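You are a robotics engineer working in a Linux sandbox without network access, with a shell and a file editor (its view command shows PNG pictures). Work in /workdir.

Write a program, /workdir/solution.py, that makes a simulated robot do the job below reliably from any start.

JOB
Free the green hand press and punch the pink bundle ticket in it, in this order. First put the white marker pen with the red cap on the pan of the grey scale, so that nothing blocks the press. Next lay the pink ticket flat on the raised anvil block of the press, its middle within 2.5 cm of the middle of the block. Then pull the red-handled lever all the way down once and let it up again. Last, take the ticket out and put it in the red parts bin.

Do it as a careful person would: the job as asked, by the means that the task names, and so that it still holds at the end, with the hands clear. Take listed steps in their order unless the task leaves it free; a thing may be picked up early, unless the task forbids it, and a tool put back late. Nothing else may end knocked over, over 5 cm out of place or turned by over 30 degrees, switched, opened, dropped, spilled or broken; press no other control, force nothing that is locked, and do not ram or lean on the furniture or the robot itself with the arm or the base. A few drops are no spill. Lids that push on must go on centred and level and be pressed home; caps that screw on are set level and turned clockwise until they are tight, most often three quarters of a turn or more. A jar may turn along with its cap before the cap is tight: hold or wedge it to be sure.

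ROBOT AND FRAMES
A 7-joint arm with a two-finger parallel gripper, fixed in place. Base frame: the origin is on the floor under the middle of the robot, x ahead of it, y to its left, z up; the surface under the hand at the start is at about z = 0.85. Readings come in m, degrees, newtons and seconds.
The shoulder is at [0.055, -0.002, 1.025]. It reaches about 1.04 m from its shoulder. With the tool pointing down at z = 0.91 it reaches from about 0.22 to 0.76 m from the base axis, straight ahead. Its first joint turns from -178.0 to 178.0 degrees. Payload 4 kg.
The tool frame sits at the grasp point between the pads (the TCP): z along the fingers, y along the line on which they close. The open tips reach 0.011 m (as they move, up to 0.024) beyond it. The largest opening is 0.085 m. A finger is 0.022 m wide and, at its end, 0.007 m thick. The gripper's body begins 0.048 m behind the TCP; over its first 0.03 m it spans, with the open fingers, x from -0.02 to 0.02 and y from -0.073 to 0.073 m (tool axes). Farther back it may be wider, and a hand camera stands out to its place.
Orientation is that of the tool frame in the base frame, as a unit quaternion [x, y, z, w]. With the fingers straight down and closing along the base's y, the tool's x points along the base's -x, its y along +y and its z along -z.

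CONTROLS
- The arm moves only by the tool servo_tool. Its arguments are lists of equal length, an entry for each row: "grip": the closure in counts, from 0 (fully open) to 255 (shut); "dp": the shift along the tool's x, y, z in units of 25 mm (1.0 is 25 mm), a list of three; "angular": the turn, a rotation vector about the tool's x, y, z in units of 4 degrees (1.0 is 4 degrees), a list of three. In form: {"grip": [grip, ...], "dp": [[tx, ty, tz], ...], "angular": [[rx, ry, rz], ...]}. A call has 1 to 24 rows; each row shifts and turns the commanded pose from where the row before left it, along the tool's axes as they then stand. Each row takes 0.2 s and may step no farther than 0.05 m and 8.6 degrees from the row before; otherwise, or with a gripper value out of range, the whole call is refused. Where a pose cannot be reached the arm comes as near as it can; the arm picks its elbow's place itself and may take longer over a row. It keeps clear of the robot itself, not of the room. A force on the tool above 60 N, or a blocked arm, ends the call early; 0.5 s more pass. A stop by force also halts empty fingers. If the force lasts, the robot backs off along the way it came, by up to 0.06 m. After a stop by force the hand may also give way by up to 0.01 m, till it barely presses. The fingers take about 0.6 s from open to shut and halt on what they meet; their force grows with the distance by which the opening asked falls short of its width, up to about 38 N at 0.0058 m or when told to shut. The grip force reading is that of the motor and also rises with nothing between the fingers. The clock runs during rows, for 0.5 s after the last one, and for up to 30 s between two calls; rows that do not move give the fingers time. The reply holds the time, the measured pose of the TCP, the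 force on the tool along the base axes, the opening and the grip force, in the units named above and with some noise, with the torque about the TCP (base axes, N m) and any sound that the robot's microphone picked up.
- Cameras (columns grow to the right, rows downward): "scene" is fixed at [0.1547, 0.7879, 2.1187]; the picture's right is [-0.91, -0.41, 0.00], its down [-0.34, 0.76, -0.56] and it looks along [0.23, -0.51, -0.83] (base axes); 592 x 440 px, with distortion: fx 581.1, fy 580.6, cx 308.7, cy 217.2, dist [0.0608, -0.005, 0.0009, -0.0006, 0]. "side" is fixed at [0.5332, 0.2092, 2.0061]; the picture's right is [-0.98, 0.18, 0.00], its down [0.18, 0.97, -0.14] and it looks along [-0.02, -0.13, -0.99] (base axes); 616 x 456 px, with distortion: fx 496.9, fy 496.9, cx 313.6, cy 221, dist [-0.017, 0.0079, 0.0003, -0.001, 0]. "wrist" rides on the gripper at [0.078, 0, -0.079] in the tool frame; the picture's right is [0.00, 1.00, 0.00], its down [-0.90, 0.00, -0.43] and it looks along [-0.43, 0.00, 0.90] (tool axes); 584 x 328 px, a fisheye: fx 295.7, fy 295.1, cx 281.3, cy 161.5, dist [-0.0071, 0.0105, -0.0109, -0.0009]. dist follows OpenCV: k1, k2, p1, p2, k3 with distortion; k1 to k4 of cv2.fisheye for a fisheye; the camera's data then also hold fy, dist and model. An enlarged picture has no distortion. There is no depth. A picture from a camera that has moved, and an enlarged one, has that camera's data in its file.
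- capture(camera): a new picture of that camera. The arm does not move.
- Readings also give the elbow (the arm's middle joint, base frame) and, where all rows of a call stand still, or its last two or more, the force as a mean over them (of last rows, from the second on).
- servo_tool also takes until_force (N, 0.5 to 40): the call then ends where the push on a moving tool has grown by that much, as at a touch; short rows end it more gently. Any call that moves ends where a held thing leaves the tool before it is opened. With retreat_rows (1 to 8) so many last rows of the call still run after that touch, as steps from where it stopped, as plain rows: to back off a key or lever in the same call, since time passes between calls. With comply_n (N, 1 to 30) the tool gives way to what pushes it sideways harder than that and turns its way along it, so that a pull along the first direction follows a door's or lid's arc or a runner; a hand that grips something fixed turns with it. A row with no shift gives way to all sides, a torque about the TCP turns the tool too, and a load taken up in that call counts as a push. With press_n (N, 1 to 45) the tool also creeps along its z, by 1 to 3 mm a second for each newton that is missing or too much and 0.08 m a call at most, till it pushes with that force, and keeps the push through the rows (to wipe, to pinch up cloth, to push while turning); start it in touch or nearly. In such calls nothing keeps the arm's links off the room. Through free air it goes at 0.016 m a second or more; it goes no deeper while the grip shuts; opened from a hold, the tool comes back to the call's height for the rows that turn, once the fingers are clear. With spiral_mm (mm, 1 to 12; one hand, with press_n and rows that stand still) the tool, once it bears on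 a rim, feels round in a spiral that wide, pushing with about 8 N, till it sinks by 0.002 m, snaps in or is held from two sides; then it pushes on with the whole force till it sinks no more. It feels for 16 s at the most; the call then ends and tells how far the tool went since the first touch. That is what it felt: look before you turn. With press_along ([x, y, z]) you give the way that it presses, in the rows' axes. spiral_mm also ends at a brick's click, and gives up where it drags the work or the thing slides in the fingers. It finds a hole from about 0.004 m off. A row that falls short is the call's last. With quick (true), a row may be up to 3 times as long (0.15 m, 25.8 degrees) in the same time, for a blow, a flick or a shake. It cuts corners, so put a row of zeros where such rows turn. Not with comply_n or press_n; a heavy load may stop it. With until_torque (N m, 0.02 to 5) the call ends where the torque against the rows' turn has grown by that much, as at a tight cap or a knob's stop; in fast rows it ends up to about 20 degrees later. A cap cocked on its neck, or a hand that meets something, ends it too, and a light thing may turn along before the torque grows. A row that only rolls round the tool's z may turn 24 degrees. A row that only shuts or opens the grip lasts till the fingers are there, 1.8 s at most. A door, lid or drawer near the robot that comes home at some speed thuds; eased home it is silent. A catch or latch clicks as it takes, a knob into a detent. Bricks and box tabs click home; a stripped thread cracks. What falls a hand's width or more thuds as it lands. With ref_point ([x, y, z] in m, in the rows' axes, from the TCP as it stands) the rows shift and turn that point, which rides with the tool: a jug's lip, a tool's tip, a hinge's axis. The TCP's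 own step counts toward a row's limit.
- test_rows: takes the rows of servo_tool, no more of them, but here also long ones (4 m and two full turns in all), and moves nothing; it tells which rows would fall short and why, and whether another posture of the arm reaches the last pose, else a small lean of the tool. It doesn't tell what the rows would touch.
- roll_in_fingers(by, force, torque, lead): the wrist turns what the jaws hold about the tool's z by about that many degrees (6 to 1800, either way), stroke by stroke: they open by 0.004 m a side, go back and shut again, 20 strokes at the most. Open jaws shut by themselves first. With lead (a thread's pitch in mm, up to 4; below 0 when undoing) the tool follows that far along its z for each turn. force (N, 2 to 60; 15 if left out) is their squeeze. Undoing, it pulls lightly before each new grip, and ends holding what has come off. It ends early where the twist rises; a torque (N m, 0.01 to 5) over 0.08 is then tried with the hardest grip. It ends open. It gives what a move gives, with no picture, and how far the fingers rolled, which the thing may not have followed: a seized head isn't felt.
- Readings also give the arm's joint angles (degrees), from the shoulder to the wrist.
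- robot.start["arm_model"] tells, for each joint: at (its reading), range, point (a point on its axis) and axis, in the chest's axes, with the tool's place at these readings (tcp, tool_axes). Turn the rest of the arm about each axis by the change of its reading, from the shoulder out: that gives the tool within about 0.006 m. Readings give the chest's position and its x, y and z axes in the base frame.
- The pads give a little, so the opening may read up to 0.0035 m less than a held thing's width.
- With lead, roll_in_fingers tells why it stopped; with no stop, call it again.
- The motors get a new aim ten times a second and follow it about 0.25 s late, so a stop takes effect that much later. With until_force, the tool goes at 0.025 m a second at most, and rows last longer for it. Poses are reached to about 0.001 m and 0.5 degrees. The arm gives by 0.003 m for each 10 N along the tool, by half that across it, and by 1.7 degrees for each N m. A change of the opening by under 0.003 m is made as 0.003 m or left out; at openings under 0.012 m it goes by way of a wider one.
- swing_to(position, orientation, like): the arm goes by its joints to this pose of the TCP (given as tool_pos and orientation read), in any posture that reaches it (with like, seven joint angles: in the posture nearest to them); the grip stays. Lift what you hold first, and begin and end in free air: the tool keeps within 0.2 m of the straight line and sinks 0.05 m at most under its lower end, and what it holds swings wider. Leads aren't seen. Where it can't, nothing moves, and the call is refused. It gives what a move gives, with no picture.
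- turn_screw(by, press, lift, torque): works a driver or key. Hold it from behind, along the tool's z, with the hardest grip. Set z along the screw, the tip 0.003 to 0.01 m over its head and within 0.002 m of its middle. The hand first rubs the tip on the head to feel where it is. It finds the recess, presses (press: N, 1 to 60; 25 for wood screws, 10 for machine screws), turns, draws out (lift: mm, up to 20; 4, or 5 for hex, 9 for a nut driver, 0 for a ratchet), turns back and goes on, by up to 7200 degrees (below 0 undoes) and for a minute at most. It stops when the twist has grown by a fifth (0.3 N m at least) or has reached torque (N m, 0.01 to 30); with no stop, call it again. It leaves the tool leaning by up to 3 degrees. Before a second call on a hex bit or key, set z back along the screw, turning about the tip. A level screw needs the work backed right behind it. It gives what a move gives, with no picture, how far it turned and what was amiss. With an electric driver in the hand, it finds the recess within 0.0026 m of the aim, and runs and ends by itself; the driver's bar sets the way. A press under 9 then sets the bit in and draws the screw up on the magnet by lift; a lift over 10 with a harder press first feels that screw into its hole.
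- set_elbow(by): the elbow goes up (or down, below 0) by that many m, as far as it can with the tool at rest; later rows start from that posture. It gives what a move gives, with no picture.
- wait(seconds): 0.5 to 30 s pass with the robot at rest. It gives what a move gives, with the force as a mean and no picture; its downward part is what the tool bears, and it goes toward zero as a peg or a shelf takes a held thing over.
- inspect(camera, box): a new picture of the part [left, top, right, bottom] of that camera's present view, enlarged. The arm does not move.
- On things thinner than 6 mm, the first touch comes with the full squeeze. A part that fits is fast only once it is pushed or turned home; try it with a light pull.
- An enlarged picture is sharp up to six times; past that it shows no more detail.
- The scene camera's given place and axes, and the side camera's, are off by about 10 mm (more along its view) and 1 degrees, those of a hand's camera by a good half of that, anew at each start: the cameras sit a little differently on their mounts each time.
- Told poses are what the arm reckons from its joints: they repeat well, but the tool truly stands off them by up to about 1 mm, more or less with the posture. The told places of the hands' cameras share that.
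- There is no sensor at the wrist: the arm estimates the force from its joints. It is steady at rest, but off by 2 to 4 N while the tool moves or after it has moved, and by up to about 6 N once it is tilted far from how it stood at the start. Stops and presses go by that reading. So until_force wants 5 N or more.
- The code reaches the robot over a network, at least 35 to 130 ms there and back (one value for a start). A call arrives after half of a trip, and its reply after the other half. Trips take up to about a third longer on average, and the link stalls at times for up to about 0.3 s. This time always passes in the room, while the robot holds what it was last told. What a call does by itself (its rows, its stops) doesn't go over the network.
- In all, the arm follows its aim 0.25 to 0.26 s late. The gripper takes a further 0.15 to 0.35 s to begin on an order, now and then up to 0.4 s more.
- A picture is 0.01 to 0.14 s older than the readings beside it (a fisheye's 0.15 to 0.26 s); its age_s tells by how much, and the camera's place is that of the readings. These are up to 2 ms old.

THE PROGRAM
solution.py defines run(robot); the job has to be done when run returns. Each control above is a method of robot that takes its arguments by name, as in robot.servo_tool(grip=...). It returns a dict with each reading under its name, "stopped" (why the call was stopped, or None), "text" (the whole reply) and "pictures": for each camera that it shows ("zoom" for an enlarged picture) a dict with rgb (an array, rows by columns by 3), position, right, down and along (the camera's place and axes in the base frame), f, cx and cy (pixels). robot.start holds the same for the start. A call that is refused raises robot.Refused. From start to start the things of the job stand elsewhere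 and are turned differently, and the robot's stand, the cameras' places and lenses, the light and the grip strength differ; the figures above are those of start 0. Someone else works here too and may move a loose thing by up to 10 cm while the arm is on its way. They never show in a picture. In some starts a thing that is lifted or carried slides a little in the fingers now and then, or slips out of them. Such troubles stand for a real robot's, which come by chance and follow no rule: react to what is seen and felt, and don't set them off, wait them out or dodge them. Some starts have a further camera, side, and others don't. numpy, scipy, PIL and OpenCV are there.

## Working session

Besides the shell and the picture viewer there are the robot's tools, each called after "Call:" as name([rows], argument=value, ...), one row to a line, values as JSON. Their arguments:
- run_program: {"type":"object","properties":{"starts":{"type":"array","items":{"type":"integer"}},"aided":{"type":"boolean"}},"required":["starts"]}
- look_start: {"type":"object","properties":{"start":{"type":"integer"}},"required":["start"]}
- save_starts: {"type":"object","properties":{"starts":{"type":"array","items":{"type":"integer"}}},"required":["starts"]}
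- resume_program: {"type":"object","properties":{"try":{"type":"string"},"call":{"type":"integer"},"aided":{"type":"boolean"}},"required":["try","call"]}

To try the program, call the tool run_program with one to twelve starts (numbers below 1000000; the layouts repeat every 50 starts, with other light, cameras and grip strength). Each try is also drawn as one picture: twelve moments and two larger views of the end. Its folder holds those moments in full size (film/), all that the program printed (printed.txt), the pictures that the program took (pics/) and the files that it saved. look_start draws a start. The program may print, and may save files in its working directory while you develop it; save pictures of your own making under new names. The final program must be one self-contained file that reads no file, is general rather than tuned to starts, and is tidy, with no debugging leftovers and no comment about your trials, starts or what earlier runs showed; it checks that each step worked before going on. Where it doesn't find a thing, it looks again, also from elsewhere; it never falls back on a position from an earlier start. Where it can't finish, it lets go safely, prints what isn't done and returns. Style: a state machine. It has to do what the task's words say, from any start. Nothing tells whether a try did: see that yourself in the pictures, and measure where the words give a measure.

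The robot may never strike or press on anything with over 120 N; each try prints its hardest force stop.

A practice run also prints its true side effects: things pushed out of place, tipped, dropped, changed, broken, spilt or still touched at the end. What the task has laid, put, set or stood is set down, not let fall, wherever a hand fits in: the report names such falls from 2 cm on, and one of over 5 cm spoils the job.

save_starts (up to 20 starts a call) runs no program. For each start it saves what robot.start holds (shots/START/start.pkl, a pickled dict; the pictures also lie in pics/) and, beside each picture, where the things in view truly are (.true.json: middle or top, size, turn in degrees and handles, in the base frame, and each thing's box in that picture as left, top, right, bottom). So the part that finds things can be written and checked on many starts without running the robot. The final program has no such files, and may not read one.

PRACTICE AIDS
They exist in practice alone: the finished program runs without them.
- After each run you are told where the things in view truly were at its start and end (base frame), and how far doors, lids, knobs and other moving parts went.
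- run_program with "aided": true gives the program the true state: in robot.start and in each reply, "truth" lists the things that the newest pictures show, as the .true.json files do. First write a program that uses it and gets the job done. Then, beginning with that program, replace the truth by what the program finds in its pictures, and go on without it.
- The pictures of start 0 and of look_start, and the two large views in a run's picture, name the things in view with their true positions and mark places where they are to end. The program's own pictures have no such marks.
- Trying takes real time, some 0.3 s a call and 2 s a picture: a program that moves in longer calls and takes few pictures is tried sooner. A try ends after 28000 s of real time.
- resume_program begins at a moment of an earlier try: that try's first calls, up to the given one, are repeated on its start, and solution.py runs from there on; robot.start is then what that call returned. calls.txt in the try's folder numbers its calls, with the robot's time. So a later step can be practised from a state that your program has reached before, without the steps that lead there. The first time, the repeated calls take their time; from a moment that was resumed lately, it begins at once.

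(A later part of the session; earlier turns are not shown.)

Call:
run_program(starts=[0,1,4,5,6,9,15,19,21,22,27,36])

```text
start 0: the program ran to its end; ended at 225 s after 124 calls; force stops 0; side effects: ticket was dropped, not set down; bundle ticket was let fall 29 cm into its place; picture: runs/029_start0/film.png
truly, at the start (base frame, m): marker pen middle [0.573, 0.329, 0.907], turned 1.0 degrees; bench scale pan top [0.444, -0.03, 0.868], turned -90.0 degrees; bundle ticket middle [0.318, 0.396, 0.851], turned 90.0 degrees; snap press anvil top [0.591, 0.33, 0.89], turned -90.0 degrees; snap press lever middle [0.582, 0.33, 1.046], turned to -55.0 degrees (shut -55.0, open 0.0); packed bin middle [0.663, -0.08, 0.912], turned 90.0 degrees; bench scale tare button middle [0.34, -0.085, 0.869], slid to -0.0 (shut 0.0, open 0.002); bench scale middle [0.426, -0.03, 0.859], turned -90.0 degrees; leather tab middle [0.426, 0.17, 0.852], turned -90.0 degrees; zero key middle [0.612, 0.106, 0.897], slid to -0.0 (shut 0.0, open 0.005); poly bag middle [0.399, -0.29, 0.85], its own corners [[0.326, -0.24, 0.85], [0.326, -0.34, 0.851], [0.466, -0.34, 0.85], [0.466, -0.24, 0.85]], 100% lying open; count key middle [0.612, 0.149, 0.897], slid to -0.0 (shut 0.0, open 0.005); tally counter middle [0.606, 0.13, 0.871], turned -90.0 degrees; sealer arm middle [0.606, -0.336, 0.985], turned to -16.0 degrees (shut -16.0, open 0.0)
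truly, at the end (base frame, m): marker pen middle [0.439, -0.028, 0.877], turned -45.0 degrees; bench scale pan top [0.444, -0.03, 0.868], turned -90.0 degrees; bundle ticket middle [0.709, 0.084, 0.868], turned -172.0 degrees; snap press anvil top [0.591, 0.33, 0.89], turned -90.0 degrees; snap press lever middle [0.582, 0.33, 1.046], turned to -55.0 degrees (shut -55.0, open 0.0); packed bin middle [0.663, -0.08, 0.912], turned 90.0 degrees; zero key middle [0.612, 0.106, 0.897], slid to -0.0 (shut 0.0, open 0.005); count key middle [0.612, 0.149, 0.897], slid to -0.0 (shut 0.0, open 0.005); parts scoop middle [0.786, 0.11, 0.871], turned -90.0 degrees; tally counter middle [0.606, 0.13, 0.871], turned -90.0 degrees; bench scale middle [0.426, -0.03, 0.859], turned -90.0 degrees; leather tab middle [0.426, 0.17, 0.852], turned -90.0 degrees; sealer arm middle [0.606, -0.336, 0.985], turned to -16.0 degrees (shut -16.0, open 0.0); bench scale tare button middle [0.34, -0.085, 0.869], slid to -0.0 (shut 0.0, open 0.002)
truly, parts that move: snap press lever turns from -55 (shut) to 0 (open) degrees: -55 at the start, -55 to -55 on the way, -55 at the end; bench scale tare button slides from 0 (shut) to 2 (open) mm: -0 at the start, -0 to -0 on the way, -0 at the end; zero key slides from 0 (shut) to 5 (open) mm: -0 at the start, -0 to -0 on the way, -0 at the end; count key slides from 0 (shut) to 5 (open) mm: -0 at the start, -0 to -0 on the way, -0 at the end; sealer arm turns from -16 (shut) to 0 (open) degrees: -16 at the start, -16 to -16 on the way, -16 at the end; second left drawer unit drawer slides from 0 (shut) to 475 (open) mm: 0 at the start, 0 to 0 on the way, 0 at the end
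BIN_TICKET: deliberate
FREE_TICKET: there is no room for the hand
FREE_TICKET: the ticket is hemmed in
FREE_TICKET: the ticket is hemmed in
FREE_TICKET: the ticket is hemmed in
FREE_TICKET: the ticket is hemmed in
Not done: the ticket is not in the bin

start 1: the program ran to its end; ended at 213 s after 120 calls; force stops 0; side effects: ticket was dropped, not set down; bundle ticket was let fall 26 cm into its place; picture: runs/029_start1/film.png
truly, at the start (base frame, m): marker pen middle [0.523, 0.379, 0.907], turned 1.0 degrees; bench scale pan top [0.394, 0.02, 0.868], turned -90.0 degrees; bundle ticket middle [0.299, 0.308, 0.851], turned 90.0 degrees; snap press anvil top [0.541, 0.38, 0.89], turned -90.0 degrees; snap press lever middle [0.532, 0.38, 1.046], turned to -55.0 degrees (shut -55.0, open 0.0); packed bin middle [0.613, -0.03, 0.912], turned 90.0 degrees; bench scale middle [0.376, 0.02, 0.859], turned -90.0 degrees; bench scale tare button middle [0.29, -0.035, 0.869], slid to -0.0 (shut 0.0, open 0.002); zero key middle [0.562, 0.156, 0.897], slid to -0.0 (shut 0.0, open 0.005); sealer arm middle [0.556, -0.286, 0.985], turned to -16.0 degrees (shut -16.0, open 0.0); poly bag middle [0.349, -0.24, 0.85], its own corners [[0.276, -0.19, 0.85], [0.276, -0.29, 0.851], [0.416, -0.29, 0.85], [0.416, -0.19, 0.85]], 100% lying open; leather tab middle [0.376, 0.22, 0.852], turned -90.0 degrees; count key middle [0.562, 0.199, 0.897], slid to -0.0 (shut 0.0, open 0.005); tally counter middle [0.556, 0.18, 0.871], turned -90.0 degrees; bag sealer middle [0.556, -0.32, 0.9], turned -90.0 degrees
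truly, at the end (base frame, m): marker pen middle [0.392, 0.02, 0.877], turned -45.0 degrees; bench scale pan top [0.394, 0.02, 0.868], turned -90.0 degrees; bundle ticket middle [0.578, -0.032, 0.855], turned 88.0 degrees; snap press anvil top [0.541, 0.38, 0.89], turned -90.0 degrees; snap press lever middle [0.532, 0.38, 1.046], turned to -55.0 degrees (shut -55.0, open 0.0); packed bin middle [0.613, -0.03, 0.913], turned 90.0 degrees; bench scale middle [0.376, 0.02, 0.859], turned -90.0 degrees; bench scale tare button middle [0.29, -0.035, 0.869], slid to -0.0 (shut 0.0, open 0.002); zero key middle [0.562, 0.156, 0.897], slid to -0.0 (shut 0.0, open 0.005); leather tab middle [0.376, 0.22, 0.852], turned -90.0 degrees; count key middle [0.562, 0.199, 0.897], slid to -0.0 (shut 0.0, open 0.005); tally counter middle [0.556, 0.18, 0.871], turned -90.0 degrees; poly bag middle [0.349, -0.24, 0.85], its own corners [[0.276, -0.19, 0.85], [0.276, -0.29, 0.851], [0.416, -0.29, 0.85], [0.416, -0.19, 0.85]], 100% lying open; sealer arm middle [0.556, -0.286, 0.985], turned to -16.0 degrees (shut -16.0, open 0.0)
truly, parts that move: snap press lever turns from -55 (shut) to 0 (open) degrees: -55 at the start, -55 to -55 on the way, -55 at the end; bench scale tare button slides from 0 (shut) to 2 (open) mm: -0 at the start, -0 to -0 on the way, -0 at the end; zero key slides from 0 (shut) to 5 (open) mm: -0 at the start, -0 to -0 on the way, -0 at the end; sealer arm turns from -16 (shut) to 0 (open) degrees: -16 at the start, -16 to -16 on the way, -16 at the end; count key slides from 0 (shut) to 5 (open) mm: -0 at the start, -0 to -0 on the way, -0 at the end
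PINCH_TICKET: the fingers did not get the ticket
BIN_TICKET: deliberate

start 4: the program ran to its end; ended at 467 s after 296 calls; force stops 0; side effects: ticket is still touched; picture: runs/029_start4/film.png
truly, at the start (base frame, m): marker pen middle [0.523, 0.429, 0.907], turned 1.0 degrees; bench scale pan top [0.394, 0.07, 0.868], turned -90.0 degrees; bundle ticket middle [0.461, 0.288, 0.851], turned 90.0 degrees; snap press anvil top [0.541, 0.43, 0.89], turned -90.0 degrees; snap press lever middle [0.532, 0.43, 1.046], turned to -55.0 degrees (shut -55.0, open 0.0); packed bin middle [0.613, 0.02, 0.912], turned 90.0 degrees; bench scale tare button middle [0.29, 0.015, 0.869], slid to -0.0 (shut 0.0, open 0.002); bench scale middle [0.376, 0.07, 0.859], turned -90.0 degrees; sealer arm middle [0.556, -0.236, 0.985], turned to -16.0 degrees (shut -16.0, open 0.0); poly bag middle [0.349, -0.19, 0.85], its own corners [[0.276, -0.14, 0.85], [0.276, -0.24, 0.851], [0.416, -0.24, 0.85], [0.416, -0.14, 0.85]], 100% lying open; zero key middle [0.562, 0.206, 0.897], slid to -0.0 (shut 0.0, open 0.005); leather tab middle [0.376, 0.27, 0.852], turned -90.0 degrees; count key middle [0.562, 0.249, 0.897], slid to -0.0 (shut 0.0, open 0.005); tally counter middle [0.556, 0.23, 0.871], turned -90.0 degrees; bag sealer middle [0.556, -0.27, 0.9], turned -90.0 degrees; poly bag middle [0.349, -0.315, 0.85], its own corners [[0.276, -0.265, 0.85], [0.276, -0.365, 0.851], [0.416, -0.365, 0.85], [0.416, -0.265, 0.85]], 100% lying open
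truly, at the end (base frame, m): marker pen middle [0.392, 0.073, 0.877], turned -45.0 degrees; bench scale pan top [0.394, 0.07, 0.868], turned -90.0 degrees; bundle ticket middle [0.37, 0.463, 0.92], turned -91.0 degrees; snap press anvil top [0.541, 0.43, 0.89], turned -90.0 degrees; snap press lever middle [0.532, 0.43, 1.046], turned to -55.0 degrees (shut -55.0, open 0.0); packed bin middle [0.613, 0.02, 0.912], turned 90.0 degrees; leather tab middle [0.376, 0.27, 0.852], turned -90.0 degrees; count key middle [0.562, 0.249, 0.897], slid to -0.0 (shut 0.0, open 0.005); tally counter middle [0.556, 0.23, 0.871], turned -90.0 degrees; zero key middle [0.562, 0.206, 0.897], slid to -0.0 (shut 0.0, open 0.005)
truly, parts that move: snap press lever turns from -55 (shut) to 0 (open) degrees: -55 at the start, -55 to -55 on the way, -55 at the end; bench scale tare button slides from 0 (shut) to 2 (open) mm: -0 at the start, -0 to -0 on the way, -0 at the end; sealer arm turns from -16 (shut) to 0 (open) degrees: -16 at the start, -16 to -16 on the way, -16 at the end; zero key slides from 0 (shut) to 5 (open) mm: -0 at the start, -0 to -0 on the way, -0 at the end; count key slides from 0 (shut) to 5 (open) mm: -0 at the start, -0 to -0 on the way, -0 at the end
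BIN_TICKET: deliberate

start 5: the program ran to its end; ended at 1135 s after 817 calls; force stops 0; side effects: ticket is still touched; picture: runs/029_start5/film.png
truly, at the start (base frame, m): marker pen middle [0.523, 0.329, 0.907], turned 1.0 degrees; bench scale pan top [0.394, -0.03, 0.868], turned -90.0 degrees; bundle ticket middle [0.394, 0.349, 0.851], turned 90.0 degrees; snap press anvil top [0.541, 0.33, 0.89], turned -90.0 degrees; snap press lever middle [0.532, 0.33, 1.046], turned to -55.0 degrees (shut -55.0, open 0.0); packed bin middle [0.65, -0.107, 0.912], turned 89.0 degrees; bench scale middle [0.376, -0.03, 0.859], turned -90.0 degrees; bench scale tare button middle [0.29, -0.085, 0.869], slid to -0.0 (shut 0.0, open 0.002); zero key middle [0.562, 0.106, 0.897], slid to -0.0 (shut 0.0, open 0.005); leather tab middle [0.376, 0.17, 0.852], turned -90.0 degrees; count key middle [0.562, 0.149, 0.897], slid to -0.0 (shut 0.0, open 0.005); tally counter middle [0.556, 0.13, 0.871], turned -90.0 degrees; poly bag middle [0.349, -0.29, 0.85], its own corners [[0.276, -0.24, 0.85], [0.276, -0.34, 0.851], [0.416, -0.34, 0.85], [0.416, -0.24, 0.85]], 100% lying open; sealer arm middle [0.556, -0.336, 0.985], turned to -16.0 degrees (shut -16.0, open 0.0); top left drawer unit drawer middle [0.463, 0.099, 0.729], slid to 0.0 (shut 0.0, open 0.475)
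truly, at the end (base frame, m): marker pen middle [0.394, -0.026, 0.877], turned -135.0 degrees; bench scale pan top [0.394, -0.03, 0.868], turned -90.0 degrees; bundle ticket middle [0.365, 0.357, 0.92], turned 87.0 degrees; snap press anvil top [0.541, 0.33, 0.89], turned -90.0 degrees; snap press lever middle [0.532, 0.33, 1.046], turned to -55.0 degrees (shut -55.0, open 0.0); packed bin middle [0.65, -0.107, 0.912], turned 89.0 degrees; leather tab middle [0.375, 0.169, 0.852], turned -88.0 degrees; count key middle [0.555, 0.146, 0.897], slid to -0.0 (shut 0.0, open 0.005); tally counter middle [0.55, 0.126, 0.871], turned -86.0 degrees; zero key middle [0.558, 0.103, 0.897], slid to -0.0 (shut 0.0, open 0.005); top left drawer unit drawer middle [0.463, 0.099, 0.729], slid to 0.0 (shut 0.0, open 0.475); bench scale middle [0.376, -0.03, 0.859], turned -90.0 degrees
truly, parts that move: snap press lever turns from -55 (shut) to 0 (open) degrees: -55 at the start, -55 to -55 on the way, -55 at the end; bench scale tare button slides from 0 (shut) to 2 (open) mm: -0 at the start, -0 to -0 on the way, -0 at the end; zero key slides from 0 (shut) to 5 (open) mm: -0 at the start, -0 to -0 on the way, -0 at the end; count key slides from 0 (shut) to 5 (open) mm: -0 at the start, -0 to -0 on the way, -0 at the end; sealer arm turns from -16 (shut) to 0 (open) degrees: -16 at the start, -16 to -16 on the way, -16 at the end; top left drawer unit drawer slides from 0 (shut) to 475 (open) mm: 0 at the start, 0 to 0 on the way, 0 at the end; second left drawer unit drawer slides from 0 (shut) to 475 (open) mm: 0 at the start, 0 to 0 on the way, 0 at the end; third left drawer unit drawer slides from 0 (shut) to 475 (open) mm: -0 at the start, -0 to -0 on the way, -0 at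 the end
BIN_TICKET: deliberate
SLIDE_TICKET: the ticket does not slide to the edge
SLIDE_TICKET: the ticket does not slide to the edge

start 6: the program ran to its end; ended at 275 s after 152 calls; force stops 0; side effects: ticket was dropped, not set down; bundle ticket was let fall 24 cm into its place; picture: runs/029_start6/film.png
truly, at the start (base frame, m): marker pen middle [0.523, 0.329, 0.907], turned 1.0 degrees; bench scale pan top [0.394, -0.03, 0.868], turned -90.0 degrees; bundle ticket middle [0.251, 0.171, 0.851], turned 90.0 degrees; snap press anvil top [0.541, 0.33, 0.89], turned -90.0 degrees; snap press lever middle [0.532, 0.33, 1.046], turned to -55.0 degrees (shut -55.0, open 0.0); packed bin middle [0.722, -0.183, 0.912], turned 161.0 degrees; bench scale middle [0.376, -0.03, 0.859], turned -90.0 degrees; bench scale tare button middle [0.29, -0.085, 0.869], slid to -0.0 (shut 0.0, open 0.002); zero key middle [0.562, 0.106, 0.897], slid to -0.0 (shut 0.0, open 0.005); leather tab middle [0.376, 0.17, 0.852], turned -90.0 degrees; count key middle [0.562, 0.149, 0.897], slid to -0.0 (shut 0.0, open 0.005); poly bag middle [0.349, -0.29, 0.85], its own corners [[0.276, -0.24, 0.85], [0.276, -0.34, 0.851], [0.416, -0.34, 0.85], [0.416, -0.24, 0.85]], 100% lying open; sealer arm middle [0.556, -0.336, 0.985], turned to -16.0 degrees (shut -16.0, open 0.0); tally counter middle [0.556, 0.13, 0.871], turned -90.0 degrees; bag sealer middle [0.556, -0.37, 0.9], turned -90.0 degrees
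truly, at the end (base frame, m): marker pen middle [0.394, -0.028, 0.877], turned -136.0 degrees; bench scale pan top [0.394, -0.03, 0.868], turned -90.0 degrees; bundle ticket middle [0.74, 0.083, 0.887], turned 61.0 degrees; snap press anvil top [0.541, 0.33, 0.89], turned -90.0 degrees; snap press lever middle [0.532, 0.33, 1.046], turned to -55.0 degrees (shut -55.0, open 0.0); packed bin middle [0.722, -0.183, 0.912], turned 161.0 degrees; zero key middle [0.562, 0.106, 0.897], slid to -0.0 (shut 0.0, open 0.005); parts scoop middle [0.736, 0.11, 0.871], turned -90.0 degrees; count key middle [0.562, 0.149, 0.897], slid to -0.0 (shut 0.0, open 0.005); tally counter middle [0.556, 0.13, 0.871], turned -90.0 degrees; bench scale middle [0.376, -0.03, 0.859], turned -90.0 degrees; leather tab middle [0.376, 0.17, 0.852], turned -90.0 degrees; sealer arm middle [0.556, -0.336, 0.985], turned to -16.0 degrees (shut -16.0, open 0.0)
truly, parts that move: snap press lever turns from -55 (shut) to 0 (open) degrees: -55 at the start, -55 to -55 on the way, -55 at the end; bench scale tare button slides from 0 (shut) to 2 (open) mm: -0 at the start, -0 to -0 on the way, -0 at the end; zero key slides from 0 (shut) to 5 (open) mm: -0 at the start, -0 to -0 on the way, -0 at the end; count key slides from 0 (shut) to 5 (open) mm: -0 at the start, -0 to -0 on the way, -0 at the end; sealer arm turns from -16 (shut) to 0 (open) degrees: -16 at the start, -16 to -16 on the way, -16 at the end; top left drawer unit drawer slides from 0 (shut) to 475 (open) mm: 0 at the start, 0 to 0 on the way, 0 at the end; second left drawer unit drawer slides from 0 (shut) to 475 (open) mm: 0 at the start, 0 to 0 on the way, 0 at the end
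BIN_TICKET: deliberate
FREE_TICKET: the ticket is hemmed in
FREE_TICKET: the ticket is hemmed in
FREE_TICKET: the ticket is hemmed in
FREE_TICKET: the ticket is hemmed in
FREE_TICKET: the ticket is hemmed in
Not done: the ticket is not in the bin

start 9: the program ran to its end; ended at 551 s after 385 calls; force stops 0; side effects: ticket was dropped, not set down; bundle ticket was let fall 42 cm into its place; picture: runs/029_start9/film.png
truly, at the start (base frame, m): marker pen middle [0.573, 0.429, 0.907], turned 1.0 degrees; bench scale pan top [0.444, 0.07, 0.868], turned -90.0 degrees; bundle ticket middle [0.332, 0.325, 0.851], turned 90.0 degrees; snap press anvil top [0.591, 0.43, 0.89], turned -90.0 degrees; snap press lever middle [0.582, 0.43, 1.046], turned to -55.0 degrees (shut -55.0, open 0.0); packed bin middle [0.663, 0.02, 0.912], turned 90.0 degrees; bench scale middle [0.426, 0.07, 0.859], turned -90.0 degrees; sealer arm middle [0.606, -0.236, 0.985], turned to -16.0 degrees (shut -16.0, open 0.0); bench scale tare button middle [0.34, 0.015, 0.869], slid to -0.0 (shut 0.0, open 0.002); zero key middle [0.612, 0.206, 0.897], slid to -0.0 (shut 0.0, open 0.005); poly bag middle [0.399, -0.19, 0.85], its own corners [[0.326, -0.14, 0.85], [0.326, -0.24, 0.851], [0.466, -0.24, 0.85], [0.466, -0.14, 0.85]], 100% lying open; count key middle [0.612, 0.249, 0.897], slid to -0.0 (shut 0.0, open 0.005); tally counter middle [0.606, 0.23, 0.871], turned -90.0 degrees; bag sealer middle [0.606, -0.27, 0.9], turned -90.0 degrees; leather tab middle [0.426, 0.27, 0.852], turned -90.0 degrees; poly bag middle [0.399, -0.315, 0.85], its own corners [[0.326, -0.265, 0.85], [0.326, -0.365, 0.851], [0.466, -0.365, 0.85], [0.466, -0.265, 0.85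]], 100% lying open
truly, at the end (base frame, m): marker pen middle [0.442, 0.072, 0.878], turned -45.0 degrees; bench scale pan top [0.444, 0.07, 0.868], turned -90.0 degrees; bundle ticket middle [0.683, 0.17, 0.851], turned -98.0 degrees; snap press anvil top [0.591, 0.43, 0.89], turned -90.0 degrees; snap press lever middle [0.582, 0.43, 1.046], turned to -55.0 degrees (shut -55.0, open 0.0); packed bin middle [0.662, 0.019, 0.913], turned 90.0 degrees; zero key middle [0.602, 0.206, 0.897], slid to -0.0 (shut 0.0, open 0.005); count key middle [0.607, 0.249, 0.897], slid to -0.0 (shut 0.0, open 0.005); tally counter middle [0.599, 0.231, 0.871], turned -98.0 degrees; parts scoop middle [0.786, 0.21, 0.871], turned -90.0 degrees; bench scale middle [0.426, 0.07, 0.859], turned -90.0 degrees; leather tab middle [0.426, 0.27, 0.852], turned -90.0 degrees; top left drawer unit drawer middle [0.513, 0.199, 0.729], slid to 0.0 (shut 0.0, open 0.475); sealer arm middle [0.606, -0.236, 0.985], turned to -16.0 degrees (shut -16.0, open 0.0); bench scale tare button middle [0.34, 0.015, 0.869], slid to -0.0 (shut 0.0, open 0.002)
truly, parts that move: snap press lever turns from -55 (shut) to 0 (open) degrees: -55 at the start, -55 to -55 on the way, -55 at the end; sealer arm turns from -16 (shut) to 0 (open) degrees: -16 at the start, -16 to -16 on the way, -16 at the end; bench scale tare button slides from 0 (shut) to 2 (open) mm: -0 at the start, -0 to -0 on the way, -0 at the end; zero key slides from 0 (shut) to 5 (open) mm: -0 at the start, -0 to -0 on the way, -0 at the end; count key slides from 0 (shut) to 5 (open) mm: -0 at the start, -0 to -0 on the way, -0 at the end; top left drawer unit drawer slides from 0 (shut) to 475 (open) mm: 0 at the start, 0 to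 0 on the way, 0 at the end; second left drawer unit drawer slides from 0 (shut) to 475 (open) mm: 0 at the start, 0 to 0 on the way, 0 at the end
BIN_TICKET: deliberate
FREE_TICKET: the ticket is hemmed in
FREE_TICKET: the ticket is hemmed in
FREE_TICKET: the ticket is hemmed in
FREE_TICKET: the ticket is hemmed in
FREE_TICKET: the ticket is hemmed in
SLIDE_TICKET: the ticket does not slide to the edge
Not done: the ticket is not in the bin

start 15: the program ran to its end; ended at 303 s after 197 calls; force stops 0; side effects: ticket is still touched; picture: runs/029_start15/film.png
truly, at the start (base frame, m): marker pen middle [0.603, -0.137, 0.907], turned -44.0 degrees; bench scale pan top [0.257, -0.3, 0.868], turned -135.0 degrees; bundle ticket middle [0.497, -0.066, 0.851], turned 45.0 degrees; snap press anvil top [0.616, -0.149, 0.89], turned -135.0 degrees; snap press lever middle [0.61, -0.143, 1.046], turned to -55.0 degrees (shut -55.0, open 0.0); packed bin middle [0.408, -0.646, 0.912], turned -42.0 degrees; leather tab middle [0.386, -0.146, 0.852], turned -135.0 degrees; count key middle [0.503, -0.292, 0.897], slid to -0.0 (shut 0.0, open 0.005); zero key middle [0.472, -0.322, 0.897], slid to -0.0 (shut 0.0, open 0.005); bench scale middle [0.245, -0.287, 0.859], turned -135.0 degrees; tally counter middle [0.485, -0.301, 0.871], turned -135.0 degrees; bench scale tare button middle [0.145, -0.265, 0.869], slid to -0.0 (shut 0.0, open 0.002)
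truly, at the end (base frame, m): marker pen middle [0.262, -0.296, 0.877], turned 180.0 degrees; bench scale pan top [0.257, -0.3, 0.868], turned -135.0 degrees; bundle ticket middle [0.513, -0.014, 0.919], turned 44.0 degrees; snap press anvil top [0.616, -0.149, 0.89], turned -135.0 degrees; snap press lever middle [0.61, -0.143, 1.046], turned to -55.0 degrees (shut -55.0, open 0.0); packed bin middle [0.408, -0.646, 0.912], turned -42.0 degrees; leather tab middle [0.386, -0.146, 0.852], turned -135.0 degrees; count key middle [0.503, -0.292, 0.897], slid to -0.0 (shut 0.0, open 0.005); tally counter middle [0.485, -0.301, 0.871], turned -135.0 degrees; zero key middle [0.472, -0.322, 0.897], slid to -0.0 (shut 0.0, open 0.005); bench scale middle [0.245, -0.287, 0.859], turned -135.0 degrees
truly, parts that move: snap press lever turns from -55 (shut) to 0 (open) degrees: -55 at the start, -55 to -55 on the way, -55 at the end; count key slides from 0 (shut) to 5 (open) mm: -0 at the start, -0 to -0 on the way, -0 at the end; zero key slides from 0 (shut) to 5 (open) mm: -0 at the start, -0 to -0 on the way, -0 at the end; bench scale tare button slides from 0 (shut) to 2 (open) mm: -0 at the start, -0 to -0 on the way, -0 at the end; sealer arm turns from -16 (shut) to 0 (open) degrees: -16 at the start, -16 to -16 on the way, -16 at the end
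BIN_TICKET: deliberate

start 19: the program ran to its end; ended at 530 s after 373 calls; force stops 0; side effects: ticket is still touched; picture: runs/029_start19/film.png
truly, at the start (base frame, m): marker pen middle [0.523, 0.479, 0.907], turned 1.0 degrees; bench scale pan top [0.394, 0.12, 0.868], turned -90.0 degrees; bundle ticket middle [0.431, 0.355, 0.851], turned 90.0 degrees; snap press anvil top [0.541, 0.48, 0.89], turned -90.0 degrees; snap press lever middle [0.532, 0.48, 1.046], turned to -55.0 degrees (shut -55.0, open 0.0); packed bin middle [0.736, -0.099, 0.912], turned -172.0 degrees; bench scale tare button middle [0.29, 0.065, 0.869], slid to -0.0 (shut 0.0, open 0.002); bench scale middle [0.376, 0.12, 0.859], turned -90.0 degrees; sealer arm middle [0.556, -0.186, 0.985], turned to -16.0 degrees (shut -16.0, open 0.0); poly bag middle [0.349, -0.14, 0.85], its own corners [[0.276, -0.09, 0.85], [0.276, -0.19, 0.851], [0.416, -0.19, 0.85], [0.416, -0.09, 0.85]], 100% lying open; bag sealer middle [0.556, -0.22, 0.9], turned -90.0 degrees; zero key middle [0.562, 0.256, 0.897], slid to -0.0 (shut 0.0, open 0.005); poly bag middle [0.349, -0.265, 0.85], its own corners [[0.276, -0.215, 0.85], [0.276, -0.315, 0.851], [0.416, -0.315, 0.85], [0.416, -0.215, 0.85]], 100% lying open; tally counter middle [0.556, 0.28, 0.871], turned -90.0 degrees; count key middle [0.562, 0.299, 0.897], slid to -0.0 (shut 0.0, open 0.005); leather tab middle [0.376, 0.32, 0.852], turned -90.0 degrees
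truly, at the end (base frame, m): marker pen middle [0.39, 0.121, 0.877], turned -44.0 degrees; bench scale pan top [0.394, 0.12, 0.868], turned -90.0 degrees; bundle ticket middle [0.373, 0.507, 0.92], turned -93.0 degrees; snap press anvil top [0.541, 0.48, 0.89], turned -90.0 degrees; snap press lever middle [0.532, 0.48, 1.046], turned to -55.0 degrees (shut -55.0, open 0.0); packed bin middle [0.736, -0.099, 0.912], turned -172.0 degrees; leather tab middle [0.376, 0.32, 0.852], turned -90.0 degrees; count key middle [0.562, 0.299, 0.897], slid to -0.0 (shut 0.0, open 0.005); tally counter middle [0.556, 0.28, 0.871], turned -90.0 degrees; zero key middle [0.562, 0.256, 0.897], slid to -0.0 (shut 0.0, open 0.005)
truly, parts that move: snap press lever turns from -55 (shut) to 0 (open) degrees: -55 at the start, -55 to -55 on the way, -55 at the end; bench scale tare button slides from 0 (shut) to 2 (open) mm: -0 at the start, -0 to -0 on the way, -0 at the end; sealer arm turns from -16 (shut) to 0 (open) degrees: -16 at the start, -16 to -16 on the way, -16 at the end; zero key slides from 0 (shut) to 5 (open) mm: -0 at the start, -0 to -0 on the way, -0 at the end; count key slides from 0 (shut) to 5 (open) mm: -0 at the start, -0 to -0 on the way, -0 at the end; second left drawer unit drawer slides from 0 (shut) to 475 (open) mm: 0 at the start, 0 to 0 on the way, 0 at the end; third left drawer unit drawer slides from 0 (shut) to 475 (open) mm: -0 at the start, -0 to -0 on the way, -0 at the end
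BIN_TICKET: deliberate

start 21: the program ran to its end; ended at 1599 s after 1178 calls; force stops 0; side effects: ticket is still touched; picture: runs/029_start21/film.png
truly, at the start (base frame, m): marker pen middle [0.573, 0.329, 0.907], turned 1.0 degrees; bench scale pan top [0.444, -0.03, 0.868], turned -90.0 degrees; bundle ticket middle [0.39, 0.314, 0.851], turned 90.0 degrees; snap press anvil top [0.591, 0.33, 0.89], turned -90.0 degrees; snap press lever middle [0.582, 0.33, 1.046], turned to -55.0 degrees (shut -55.0, open 0.0); packed bin middle [0.709, -0.113, 0.912], turned 93.0 degrees; bench scale tare button middle [0.34, -0.085, 0.869], slid to -0.0 (shut 0.0, open 0.002); bench scale middle [0.426, -0.03, 0.859], turned -90.0 degrees; leather tab middle [0.426, 0.17, 0.852], turned -90.0 degrees; zero key middle [0.612, 0.106, 0.897], slid to -0.0 (shut 0.0, open 0.005); poly bag middle [0.399, -0.29, 0.85], its own corners [[0.326, -0.24, 0.85], [0.326, -0.34, 0.851], [0.466, -0.34, 0.85], [0.466, -0.24, 0.85]], 100% lying open; count key middle [0.612, 0.149, 0.897], slid to -0.0 (shut 0.0, open 0.005); tally counter middle [0.606, 0.13, 0.871], turned -90.0 degrees; sealer arm middle [0.606, -0.336, 0.985], turned to -16.0 degrees (shut -16.0, open 0.0)
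truly, at the end (base frame, m): marker pen middle [0.445, -0.029, 0.877], turned -135.0 degrees; bench scale pan top [0.444, -0.03, 0.868], turned -90.0 degrees; bundle ticket middle [0.419, 0.357, 0.918], turned -93.0 degrees; snap press anvil top [0.591, 0.33, 0.89], turned -90.0 degrees; snap press lever middle [0.582, 0.33, 1.046], turned to -55.0 degrees (shut -55.0, open 0.0); packed bin middle [0.709, -0.113, 0.912], turned 93.0 degrees; leather tab middle [0.426, 0.17, 0.852], turned -90.0 degrees; count key middle [0.612, 0.149, 0.897], slid to -0.0 (shut 0.0, open 0.005); tally counter middle [0.606, 0.13, 0.871], turned -90.0 degrees; zero key middle [0.612, 0.106, 0.897], slid to -0.0 (shut 0.0, open 0.005)
truly, parts that move: snap press lever turns from -55 (shut) to 0 (open) degrees: -55 at the start, -55 to -55 on the way, -55 at the end; bench scale tare button slides from 0 (shut) to 2 (open) mm: -0 at the start, -0 to -0 on the way, -0 at the end; zero key slides from 0 (shut) to 5 (open) mm: -0 at the start, -0 to -0 on the way, -0 at the end; count key slides from 0 (shut) to 5 (open) mm: -0 at the start, -0 to -0 on the way, -0 at the end; sealer arm turns from -16 (shut) to 0 (open) degrees: -16 at the start, -16 to -16 on the way, -16 at the end
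BIN_TICKET: deliberate
SLIDE_TICKET: the ticket does not slide to the edge
SLIDE_TICKET: the ticket does not slide to the edge
SLIDE_TICKET: the ticket does not slide to the edge
SLIDE_TICKET: the ticket does not slide to the edge

start 22: the program ran to its end; ended at 1148 s after 896 calls; force stops 0; side effects: ticket is still touched; picture: runs/029_start22/film.png
truly, at the start (base frame, m): marker pen middle [0.573, 0.379, 0.907], turned 1.0 degrees; bench scale pan top [0.444, 0.02, 0.868], turned -90.0 degrees; bundle ticket middle [0.428, 0.366, 0.851], turned 90.0 degrees; snap press anvil top [0.591, 0.38, 0.89], turned -90.0 degrees; snap press lever middle [0.582, 0.38, 1.046], turned to -55.0 degrees (shut -55.0, open 0.0); packed bin middle [0.763, -0.118, 0.912], turned -1.0 degrees; bench scale tare button middle [0.34, -0.035, 0.869], slid to -0.0 (shut 0.0, open 0.002); bench scale middle [0.426, 0.02, 0.859], turned -90.0 degrees; poly bag middle [0.399, -0.24, 0.85], its own corners [[0.326, -0.19, 0.85], [0.326, -0.29, 0.851], [0.466, -0.29, 0.85], [0.466, -0.19, 0.85]], 100% lying open; sealer arm middle [0.606, -0.286, 0.985], turned to -16.0 degrees (shut -16.0, open 0.0); leather tab middle [0.426, 0.22, 0.852], turned -90.0 degrees; zero key middle [0.612, 0.156, 0.897], slid to -0.0 (shut 0.0, open 0.005); count key middle [0.612, 0.199, 0.897], slid to -0.0 (shut 0.0, open 0.005); tally counter middle [0.606, 0.18, 0.871], turned -90.0 degrees; poly bag middle [0.399, -0.365, 0.85], its own corners [[0.326, -0.315, 0.85], [0.326, -0.415, 0.851], [0.466, -0.415, 0.85], [0.466, -0.315, 0.85]], 100% lying open; bag sealer middle [0.606, -0.32, 0.9], turned -90.0 degrees
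truly, at the end (base frame, m): marker pen middle [0.445, 0.022, 0.877], turned -136.0 degrees; bench scale pan top [0.444, 0.02, 0.868], turned -90.0 degrees; bundle ticket middle [0.424, 0.408, 0.919], turned 88.0 degrees; snap press anvil top [0.591, 0.38, 0.89], turned -90.0 degrees; snap press lever middle [0.582, 0.38, 1.046], turned to -55.0 degrees (shut -55.0, open 0.0); packed bin middle [0.763, -0.118, 0.912], turned -1.0 degrees; leather tab middle [0.426, 0.22, 0.852], turned -90.0 degrees; count key middle [0.612, 0.199, 0.897], slid to -0.0 (shut 0.0, open 0.005); tally counter middle [0.606, 0.18, 0.871], turned -90.0 degrees; zero key middle [0.612, 0.156, 0.897], slid to -0.0 (shut 0.0, open 0.005)
truly, parts that move: snap press lever turns from -55 (shut) to 0 (open) degrees: -55 at the start, -55 to -55 on the way, -55 at the end; bench scale tare button slides from 0 (shut) to 2 (open) mm: -0 at the start, -0 to -0 on the way, -0 at the end; sealer arm turns from -16 (shut) to 0 (open) degrees: -16 at the start, -16 to -16 on the way, -16 at the end; zero key slides from 0 (shut) to 5 (open) mm: -0 at the start, -0 to -0 on the way, -0 at the end; count key slides from 0 (shut) to 5 (open) mm: -0 at the start, -0 to -0 on the way, -0 at the end; second left drawer unit drawer slides from 0 (shut) to 475 (open) mm: 0 at the start, 0 to 0 on the way, 0 at the end
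BIN_TICKET: deliberate
SLIDE_TICKET: the ticket does not slide to the edge
SLIDE_TICKET: the ticket does not slide to the edge
SLIDE_TICKET: the ticket does not slide to the edge

start 27: the program ran to its end; ended at 1526 s after 977 calls; force stops 0; side effects: ticket is still touched; picture: runs/029_start27/film.png
truly, at the start (base frame, m): marker pen middle [0.709, -0.102, 0.907], turned -44.0 degrees; bench scale pan top [0.363, -0.264, 0.868], turned -135.0 degrees; bundle ticket middle [0.417, -0.059, 0.851], turned 45.0 degrees; snap press anvil top [0.722, -0.114, 0.89], turned -135.0 degrees; snap press lever middle [0.716, -0.108, 1.046], turned to -55.0 degrees (shut -55.0, open 0.0); packed bin middle [0.482, -0.455, 0.912], turned 45.0 degrees; leather tab middle [0.492, -0.11, 0.852], turned -135.0 degrees; count key middle [0.609, -0.257, 0.897], slid to -0.0 (shut 0.0, open 0.005); tally counter middle [0.591, -0.266, 0.871], turned -135.0 degrees; zero key middle [0.578, -0.287, 0.897], slid to -0.0 (shut 0.0, open 0.005)
truly, at the end (base frame, m): marker pen middle [0.362, -0.26, 0.877], turned -90.0 degrees; bench scale pan top [0.363, -0.264, 0.868], turned -135.0 degrees; bundle ticket middle [0.619, 0.03, 0.92], turned 44.0 degrees; snap press anvil top [0.722, -0.114, 0.89], turned -135.0 degrees; snap press lever middle [0.716, -0.108, 1.046], turned to -55.0 degrees (shut -55.0, open 0.0); packed bin middle [0.481, -0.457, 0.913], turned 44.0 degrees; leather tab middle [0.492, -0.11, 0.852], turned -135.0 degrees; count key middle [0.607, -0.256, 0.897], slid to -0.0 (shut 0.0, open 0.005); tally counter middle [0.589, -0.266, 0.871], turned -134.0 degrees; zero key middle [0.577, -0.287, 0.897], slid to -0.0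 (shut 0.0, open 0.005); bench scale middle [0.351, -0.252, 0.859], turned -135.0 degrees
truly, parts that move: snap press lever turns from -55 (shut) to 0 (open) degrees: -55 at the start, -55 to -55 on the way, -55 at the end; count key slides from 0 (shut) to 5 (open) mm: -0 at the start, -0 to -0 on the way, -0 at the end; zero key slides from 0 (shut) to 5 (open) mm: -0 at the start, -0 to -0 on the way, -0 at the end; bench scale tare button slides from 0 (shut) to 2 (open) mm: -0 at the start, -0 to -0 on the way, -0 at the end; sealer arm turns from -16 (shut) to 0 (open) degrees: -16 at the start, -16 to -16 on the way, -16 at the end
BIN_TICKET: deliberate
SLIDE_TICKET: the ticket does not slide to the edge
SLIDE_TICKET: the ticket does not slide to the edge

start 36: the program ran to its end; ended at 379 s after 210 calls; force stops 0; side effects: ticket is still touched; picture: runs/029_start36/film.png
truly, at the start (base frame, m): marker pen middle [0.523, 0.479, 0.907], turned 1.0 degrees; bench scale pan top [0.394, 0.12, 0.868], turned -90.0 degrees; bundle ticket middle [0.268, 0.317, 0.851], turned 90.0 degrees; snap press anvil top [0.541, 0.48, 0.89], turned -90.0 degrees; snap press lever middle [0.532, 0.48, 1.046], turned to -55.0 degrees (shut -55.0, open 0.0); packed bin middle [0.613, 0.07, 0.912], turned 90.0 degrees; bench scale tare button middle [0.29, 0.065, 0.869], slid to -0.0 (shut 0.0, open 0.002); bench scale middle [0.376, 0.12, 0.859], turned -90.0 degrees; sealer arm middle [0.556, -0.186, 0.985], turned to -16.0 degrees (shut -16.0, open 0.0); poly bag middle [0.349, -0.14, 0.85], its own corners [[0.276, -0.09, 0.85], [0.276, -0.19, 0.851], [0.416, -0.19, 0.85], [0.416, -0.09, 0.85]], 100% lying open; zero key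 middle [0.562, 0.256, 0.897], slid to -0.0 (shut 0.0, open 0.005); bag sealer middle [0.556, -0.22, 0.9], turned -90.0 degrees; leather tab middle [0.376, 0.32, 0.852], turned -90.0 degrees; count key middle [0.562, 0.299, 0.897], slid to -0.0 (shut 0.0, open 0.005); tally counter middle [0.556, 0.28, 0.871], turned -90.0 degrees; poly bag middle [0.349, -0.265, 0.85], its own corners [[0.276, -0.215, 0.85], [0.276, -0.315, 0.851], [0.416, -0.315, 0.85], [0.416, -0.215, 0.85]], 100% lying open
truly, at the end (base frame, m): marker pen middle [0.392, 0.12, 0.878], turned -45.0 degrees; bench scale pan top [0.394, 0.12, 0.868], turned -90.0 degrees; bundle ticket middle [0.368, 0.51, 0.919], turned -92.0 degrees; snap press anvil top [0.541, 0.48, 0.89], turned -90.0 degrees; snap press lever middle [0.532, 0.48, 1.046], turned to -55.0 degrees (shut -55.0, open 0.0); packed bin middle [0.613, 0.07, 0.912], turned 90.0 degrees; leather tab middle [0.376, 0.32, 0.852], turned -90.0 degrees; count key middle [0.562, 0.299, 0.897], slid to -0.0 (shut 0.0, open 0.005); tally counter middle [0.556, 0.28, 0.871], turned -90.0 degrees; zero key middle [0.562, 0.256, 0.897], slid to -0.0 (shut 0.0, open 0.005); top left drawer unit drawer middle [0.463, 0.249, 0.729], slid to 0.0 (shut 0.0, open 0.475)
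truly, parts that move: snap press lever turns from -55 (shut) to 0 (open) degrees: -55 at the start, -55 to -55 on the way, -55 at the end; bench scale tare button slides from 0 (shut) to 2 (open) mm: -0 at the start, -0 to -0 on the way, -0 at the end; sealer arm turns from -16 (shut) to 0 (open) degrees: -16 at the start, -16 to -16 on the way, -16 at the end; zero key slides from 0 (shut) to 5 (open) mm: -0 at the start, -0 to -0 on the way, -0 at the end; count key slides from 0 (shut) to 5 (open) mm: -0 at the start, -0 to -0 on the way, -0 at the end; top left drawer unit drawer slides from 0 (shut) to 475 (open) mm: 0 at the start, 0 to 0 on the way, 0 at the end; second left drawer unit drawer slides from 0 (shut) to 475 (open) mm: 0 at the start, 0 to 0 on the way, 0 at the end
BIN_TICKET: what the hand held slipped out of the fingers
BIN_TICKET: deliberate
```

```bash
cd /workdir; python3 dev/rec.py 029
```

```text
029_start0 bin 70,-414/-0 !iberate drop at [ 127. -268. 321.]; F 121,-231,15/104/16; F 118,-248,9/99/15; !cket there is no room for the hand; F 119,-247,8/98/15; !ree_ticket the ticket is hemmed in; F 119,-247,12/98/15; !ree_ticket the ticket is hemmed in; F 119,-248,9/99/15; !ree_ticket the ticket is hemmed in; F 119,-248,21/99/17; !ree_ticket the ticket is hemmed in; t 224.5 False
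029_start1 bin 70,-413/0 !the fingers did not get the ticket; S -146,16,1/178/0; (1 drags); P -174,99,1/1/0; !iberate drop at [ 117. -343. 300.]; t 212.8 True
029_start4 bin 72,-413/0 !iberate drop at [-133. -290. 222.]; F -105,-262,19/18/15; F -94,-252,15/22/14; F -78,-246,10/16/13; F -77,-213,7/7/7; F -77,-211,5/7/7; F -74,-222,18/7/9; S -75,-202,1/3/0; (10 drags); P -175,100,1/1/0; RECOVERED; t 466.5 True
029_start5 bin 103,-440/-1 !iberate drop at [ 126. -222. 343.]; F 121,-196,21/116/14; F 115,-128,1/140/0; F 99,-111,1/139/0; F 92,-112,1/137/0; F 92,-115,1/137/0; F 98,-120,1/137/0; F 90,-109,1/135/0; F 98,-116,1/135/0; ...7...; S -64,-103,1/91/0; (14 drags); P -176,99,1/179/0; RECOVERED; t 1134.8 True
029_start6 bin 187,-512/71 !iberate drop at [ 195. -243. 282.]; F 189,-268,29/159/18; F 202,-244,46/150/15; F 202,-244,31/150/13; !ree_ticket the ticket is hemmed in; F 201,-244,33/150/14; !ree_ticket the ticket is hemmed in; F 201,-245,33/150/14; !ree_ticket the ticket is hemmed in; F 201,-244,32/150/13; !ree_ticket the ticket is hemmed in; F 202,-245,33/150/13; !ree_ticket the ticket is hemmed in; t 274.6 False
029_start9 bin 73,-413/0 !iberate drop at [ 135. -286. 430.]; S 109,-276,1/67/0; F 109,-276,1/67/0; S 109,-285,1/75/0; F 109,-285,1/75/0; S 122,-287,1/78/0; F 122,-287,1/78/0; !ree_ticket the ticket is hemmed in; S 123,-285,1/78/0; ...11...; S 123,-286,1/78/0; ! ticket does not slide to the edge; (30 drags); S 92,-260,1/172/0; t 551.0 False
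029_start15 bin 201,-500/-87 !iberate drop at [ -52. -193. 169.]; S -73,-132,1/152/0; (11 drags); P -173,97,1/0/0; RECOVERED; t 303.2 True
029_start19 bin 198,-581/99 !iberate drop at [ 154. -188. 342.]; S 127,-92,1/115/0; (26 drags); P -174,100,1/179/0; RECOVERED; t 530.2 True
029_start21 bin 117,-445/4 !iberate drop at [ 131. -280. 356.]; F 110,-255,14/120/15; F 109,-282,12/104/14; S 109,-293,1/101/0; F 109,-293,1/101/0; S 109,-293,1/100/0; ! ticket does not slide to the edge; (30 drags); S 85,-280,1/142/0; ...8...; S -215,43,1/2/0; (1 drags); P -177,101,1/179/0; RECOVERED; t 1598.8 True
029_start22 bin 176,-498/-91 !iberate drop at [ 157. -223. 355.]; S 104,-218,1/166/0; ! ticket does not slide to the edge; (30 drags); S 86,-136,1/34/0; ! ticket does not slide to the edge; (30 drags); S 62,-117,1/62/0; ! ticket does not slide to the edge; (30 drags); S -194,-22,1/33/0; (5 drags); P -172,100,1/179/0; RECOVERED; t 1147.6 True
029_start27 bin 69,-412/0 !liberate drop at [ 47. -263. 255.]; S 92,-158,1/179/0; F 92,-158,1/179/0; S 92,-159,1/179/0; F 92,-159,1/179/0; F 94,-139,-9/0/1; S 94,-131,1/0/0; F 94,-131,1/0/0; S 92,-123,1/1/0; ...41...; S -104,-89,1/83/0; (16 drags); P -177,99,1/0/0; RECOVERED; t 1525.8 True
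029_start36 bin 70,-413/-0 !nd held slipped out of the fingers; S -140,35,1/176/0; (2 drags); P -176,102,1/0/0; !iberate drop at [-148. -184. 226.]; F -153,-226,9/58/7; F -223,-202,-1/63/6; S -289,-186,1/59/0; (5 drags); P -177,102,1/0/0; RECOVERED; t 379.2 True
```

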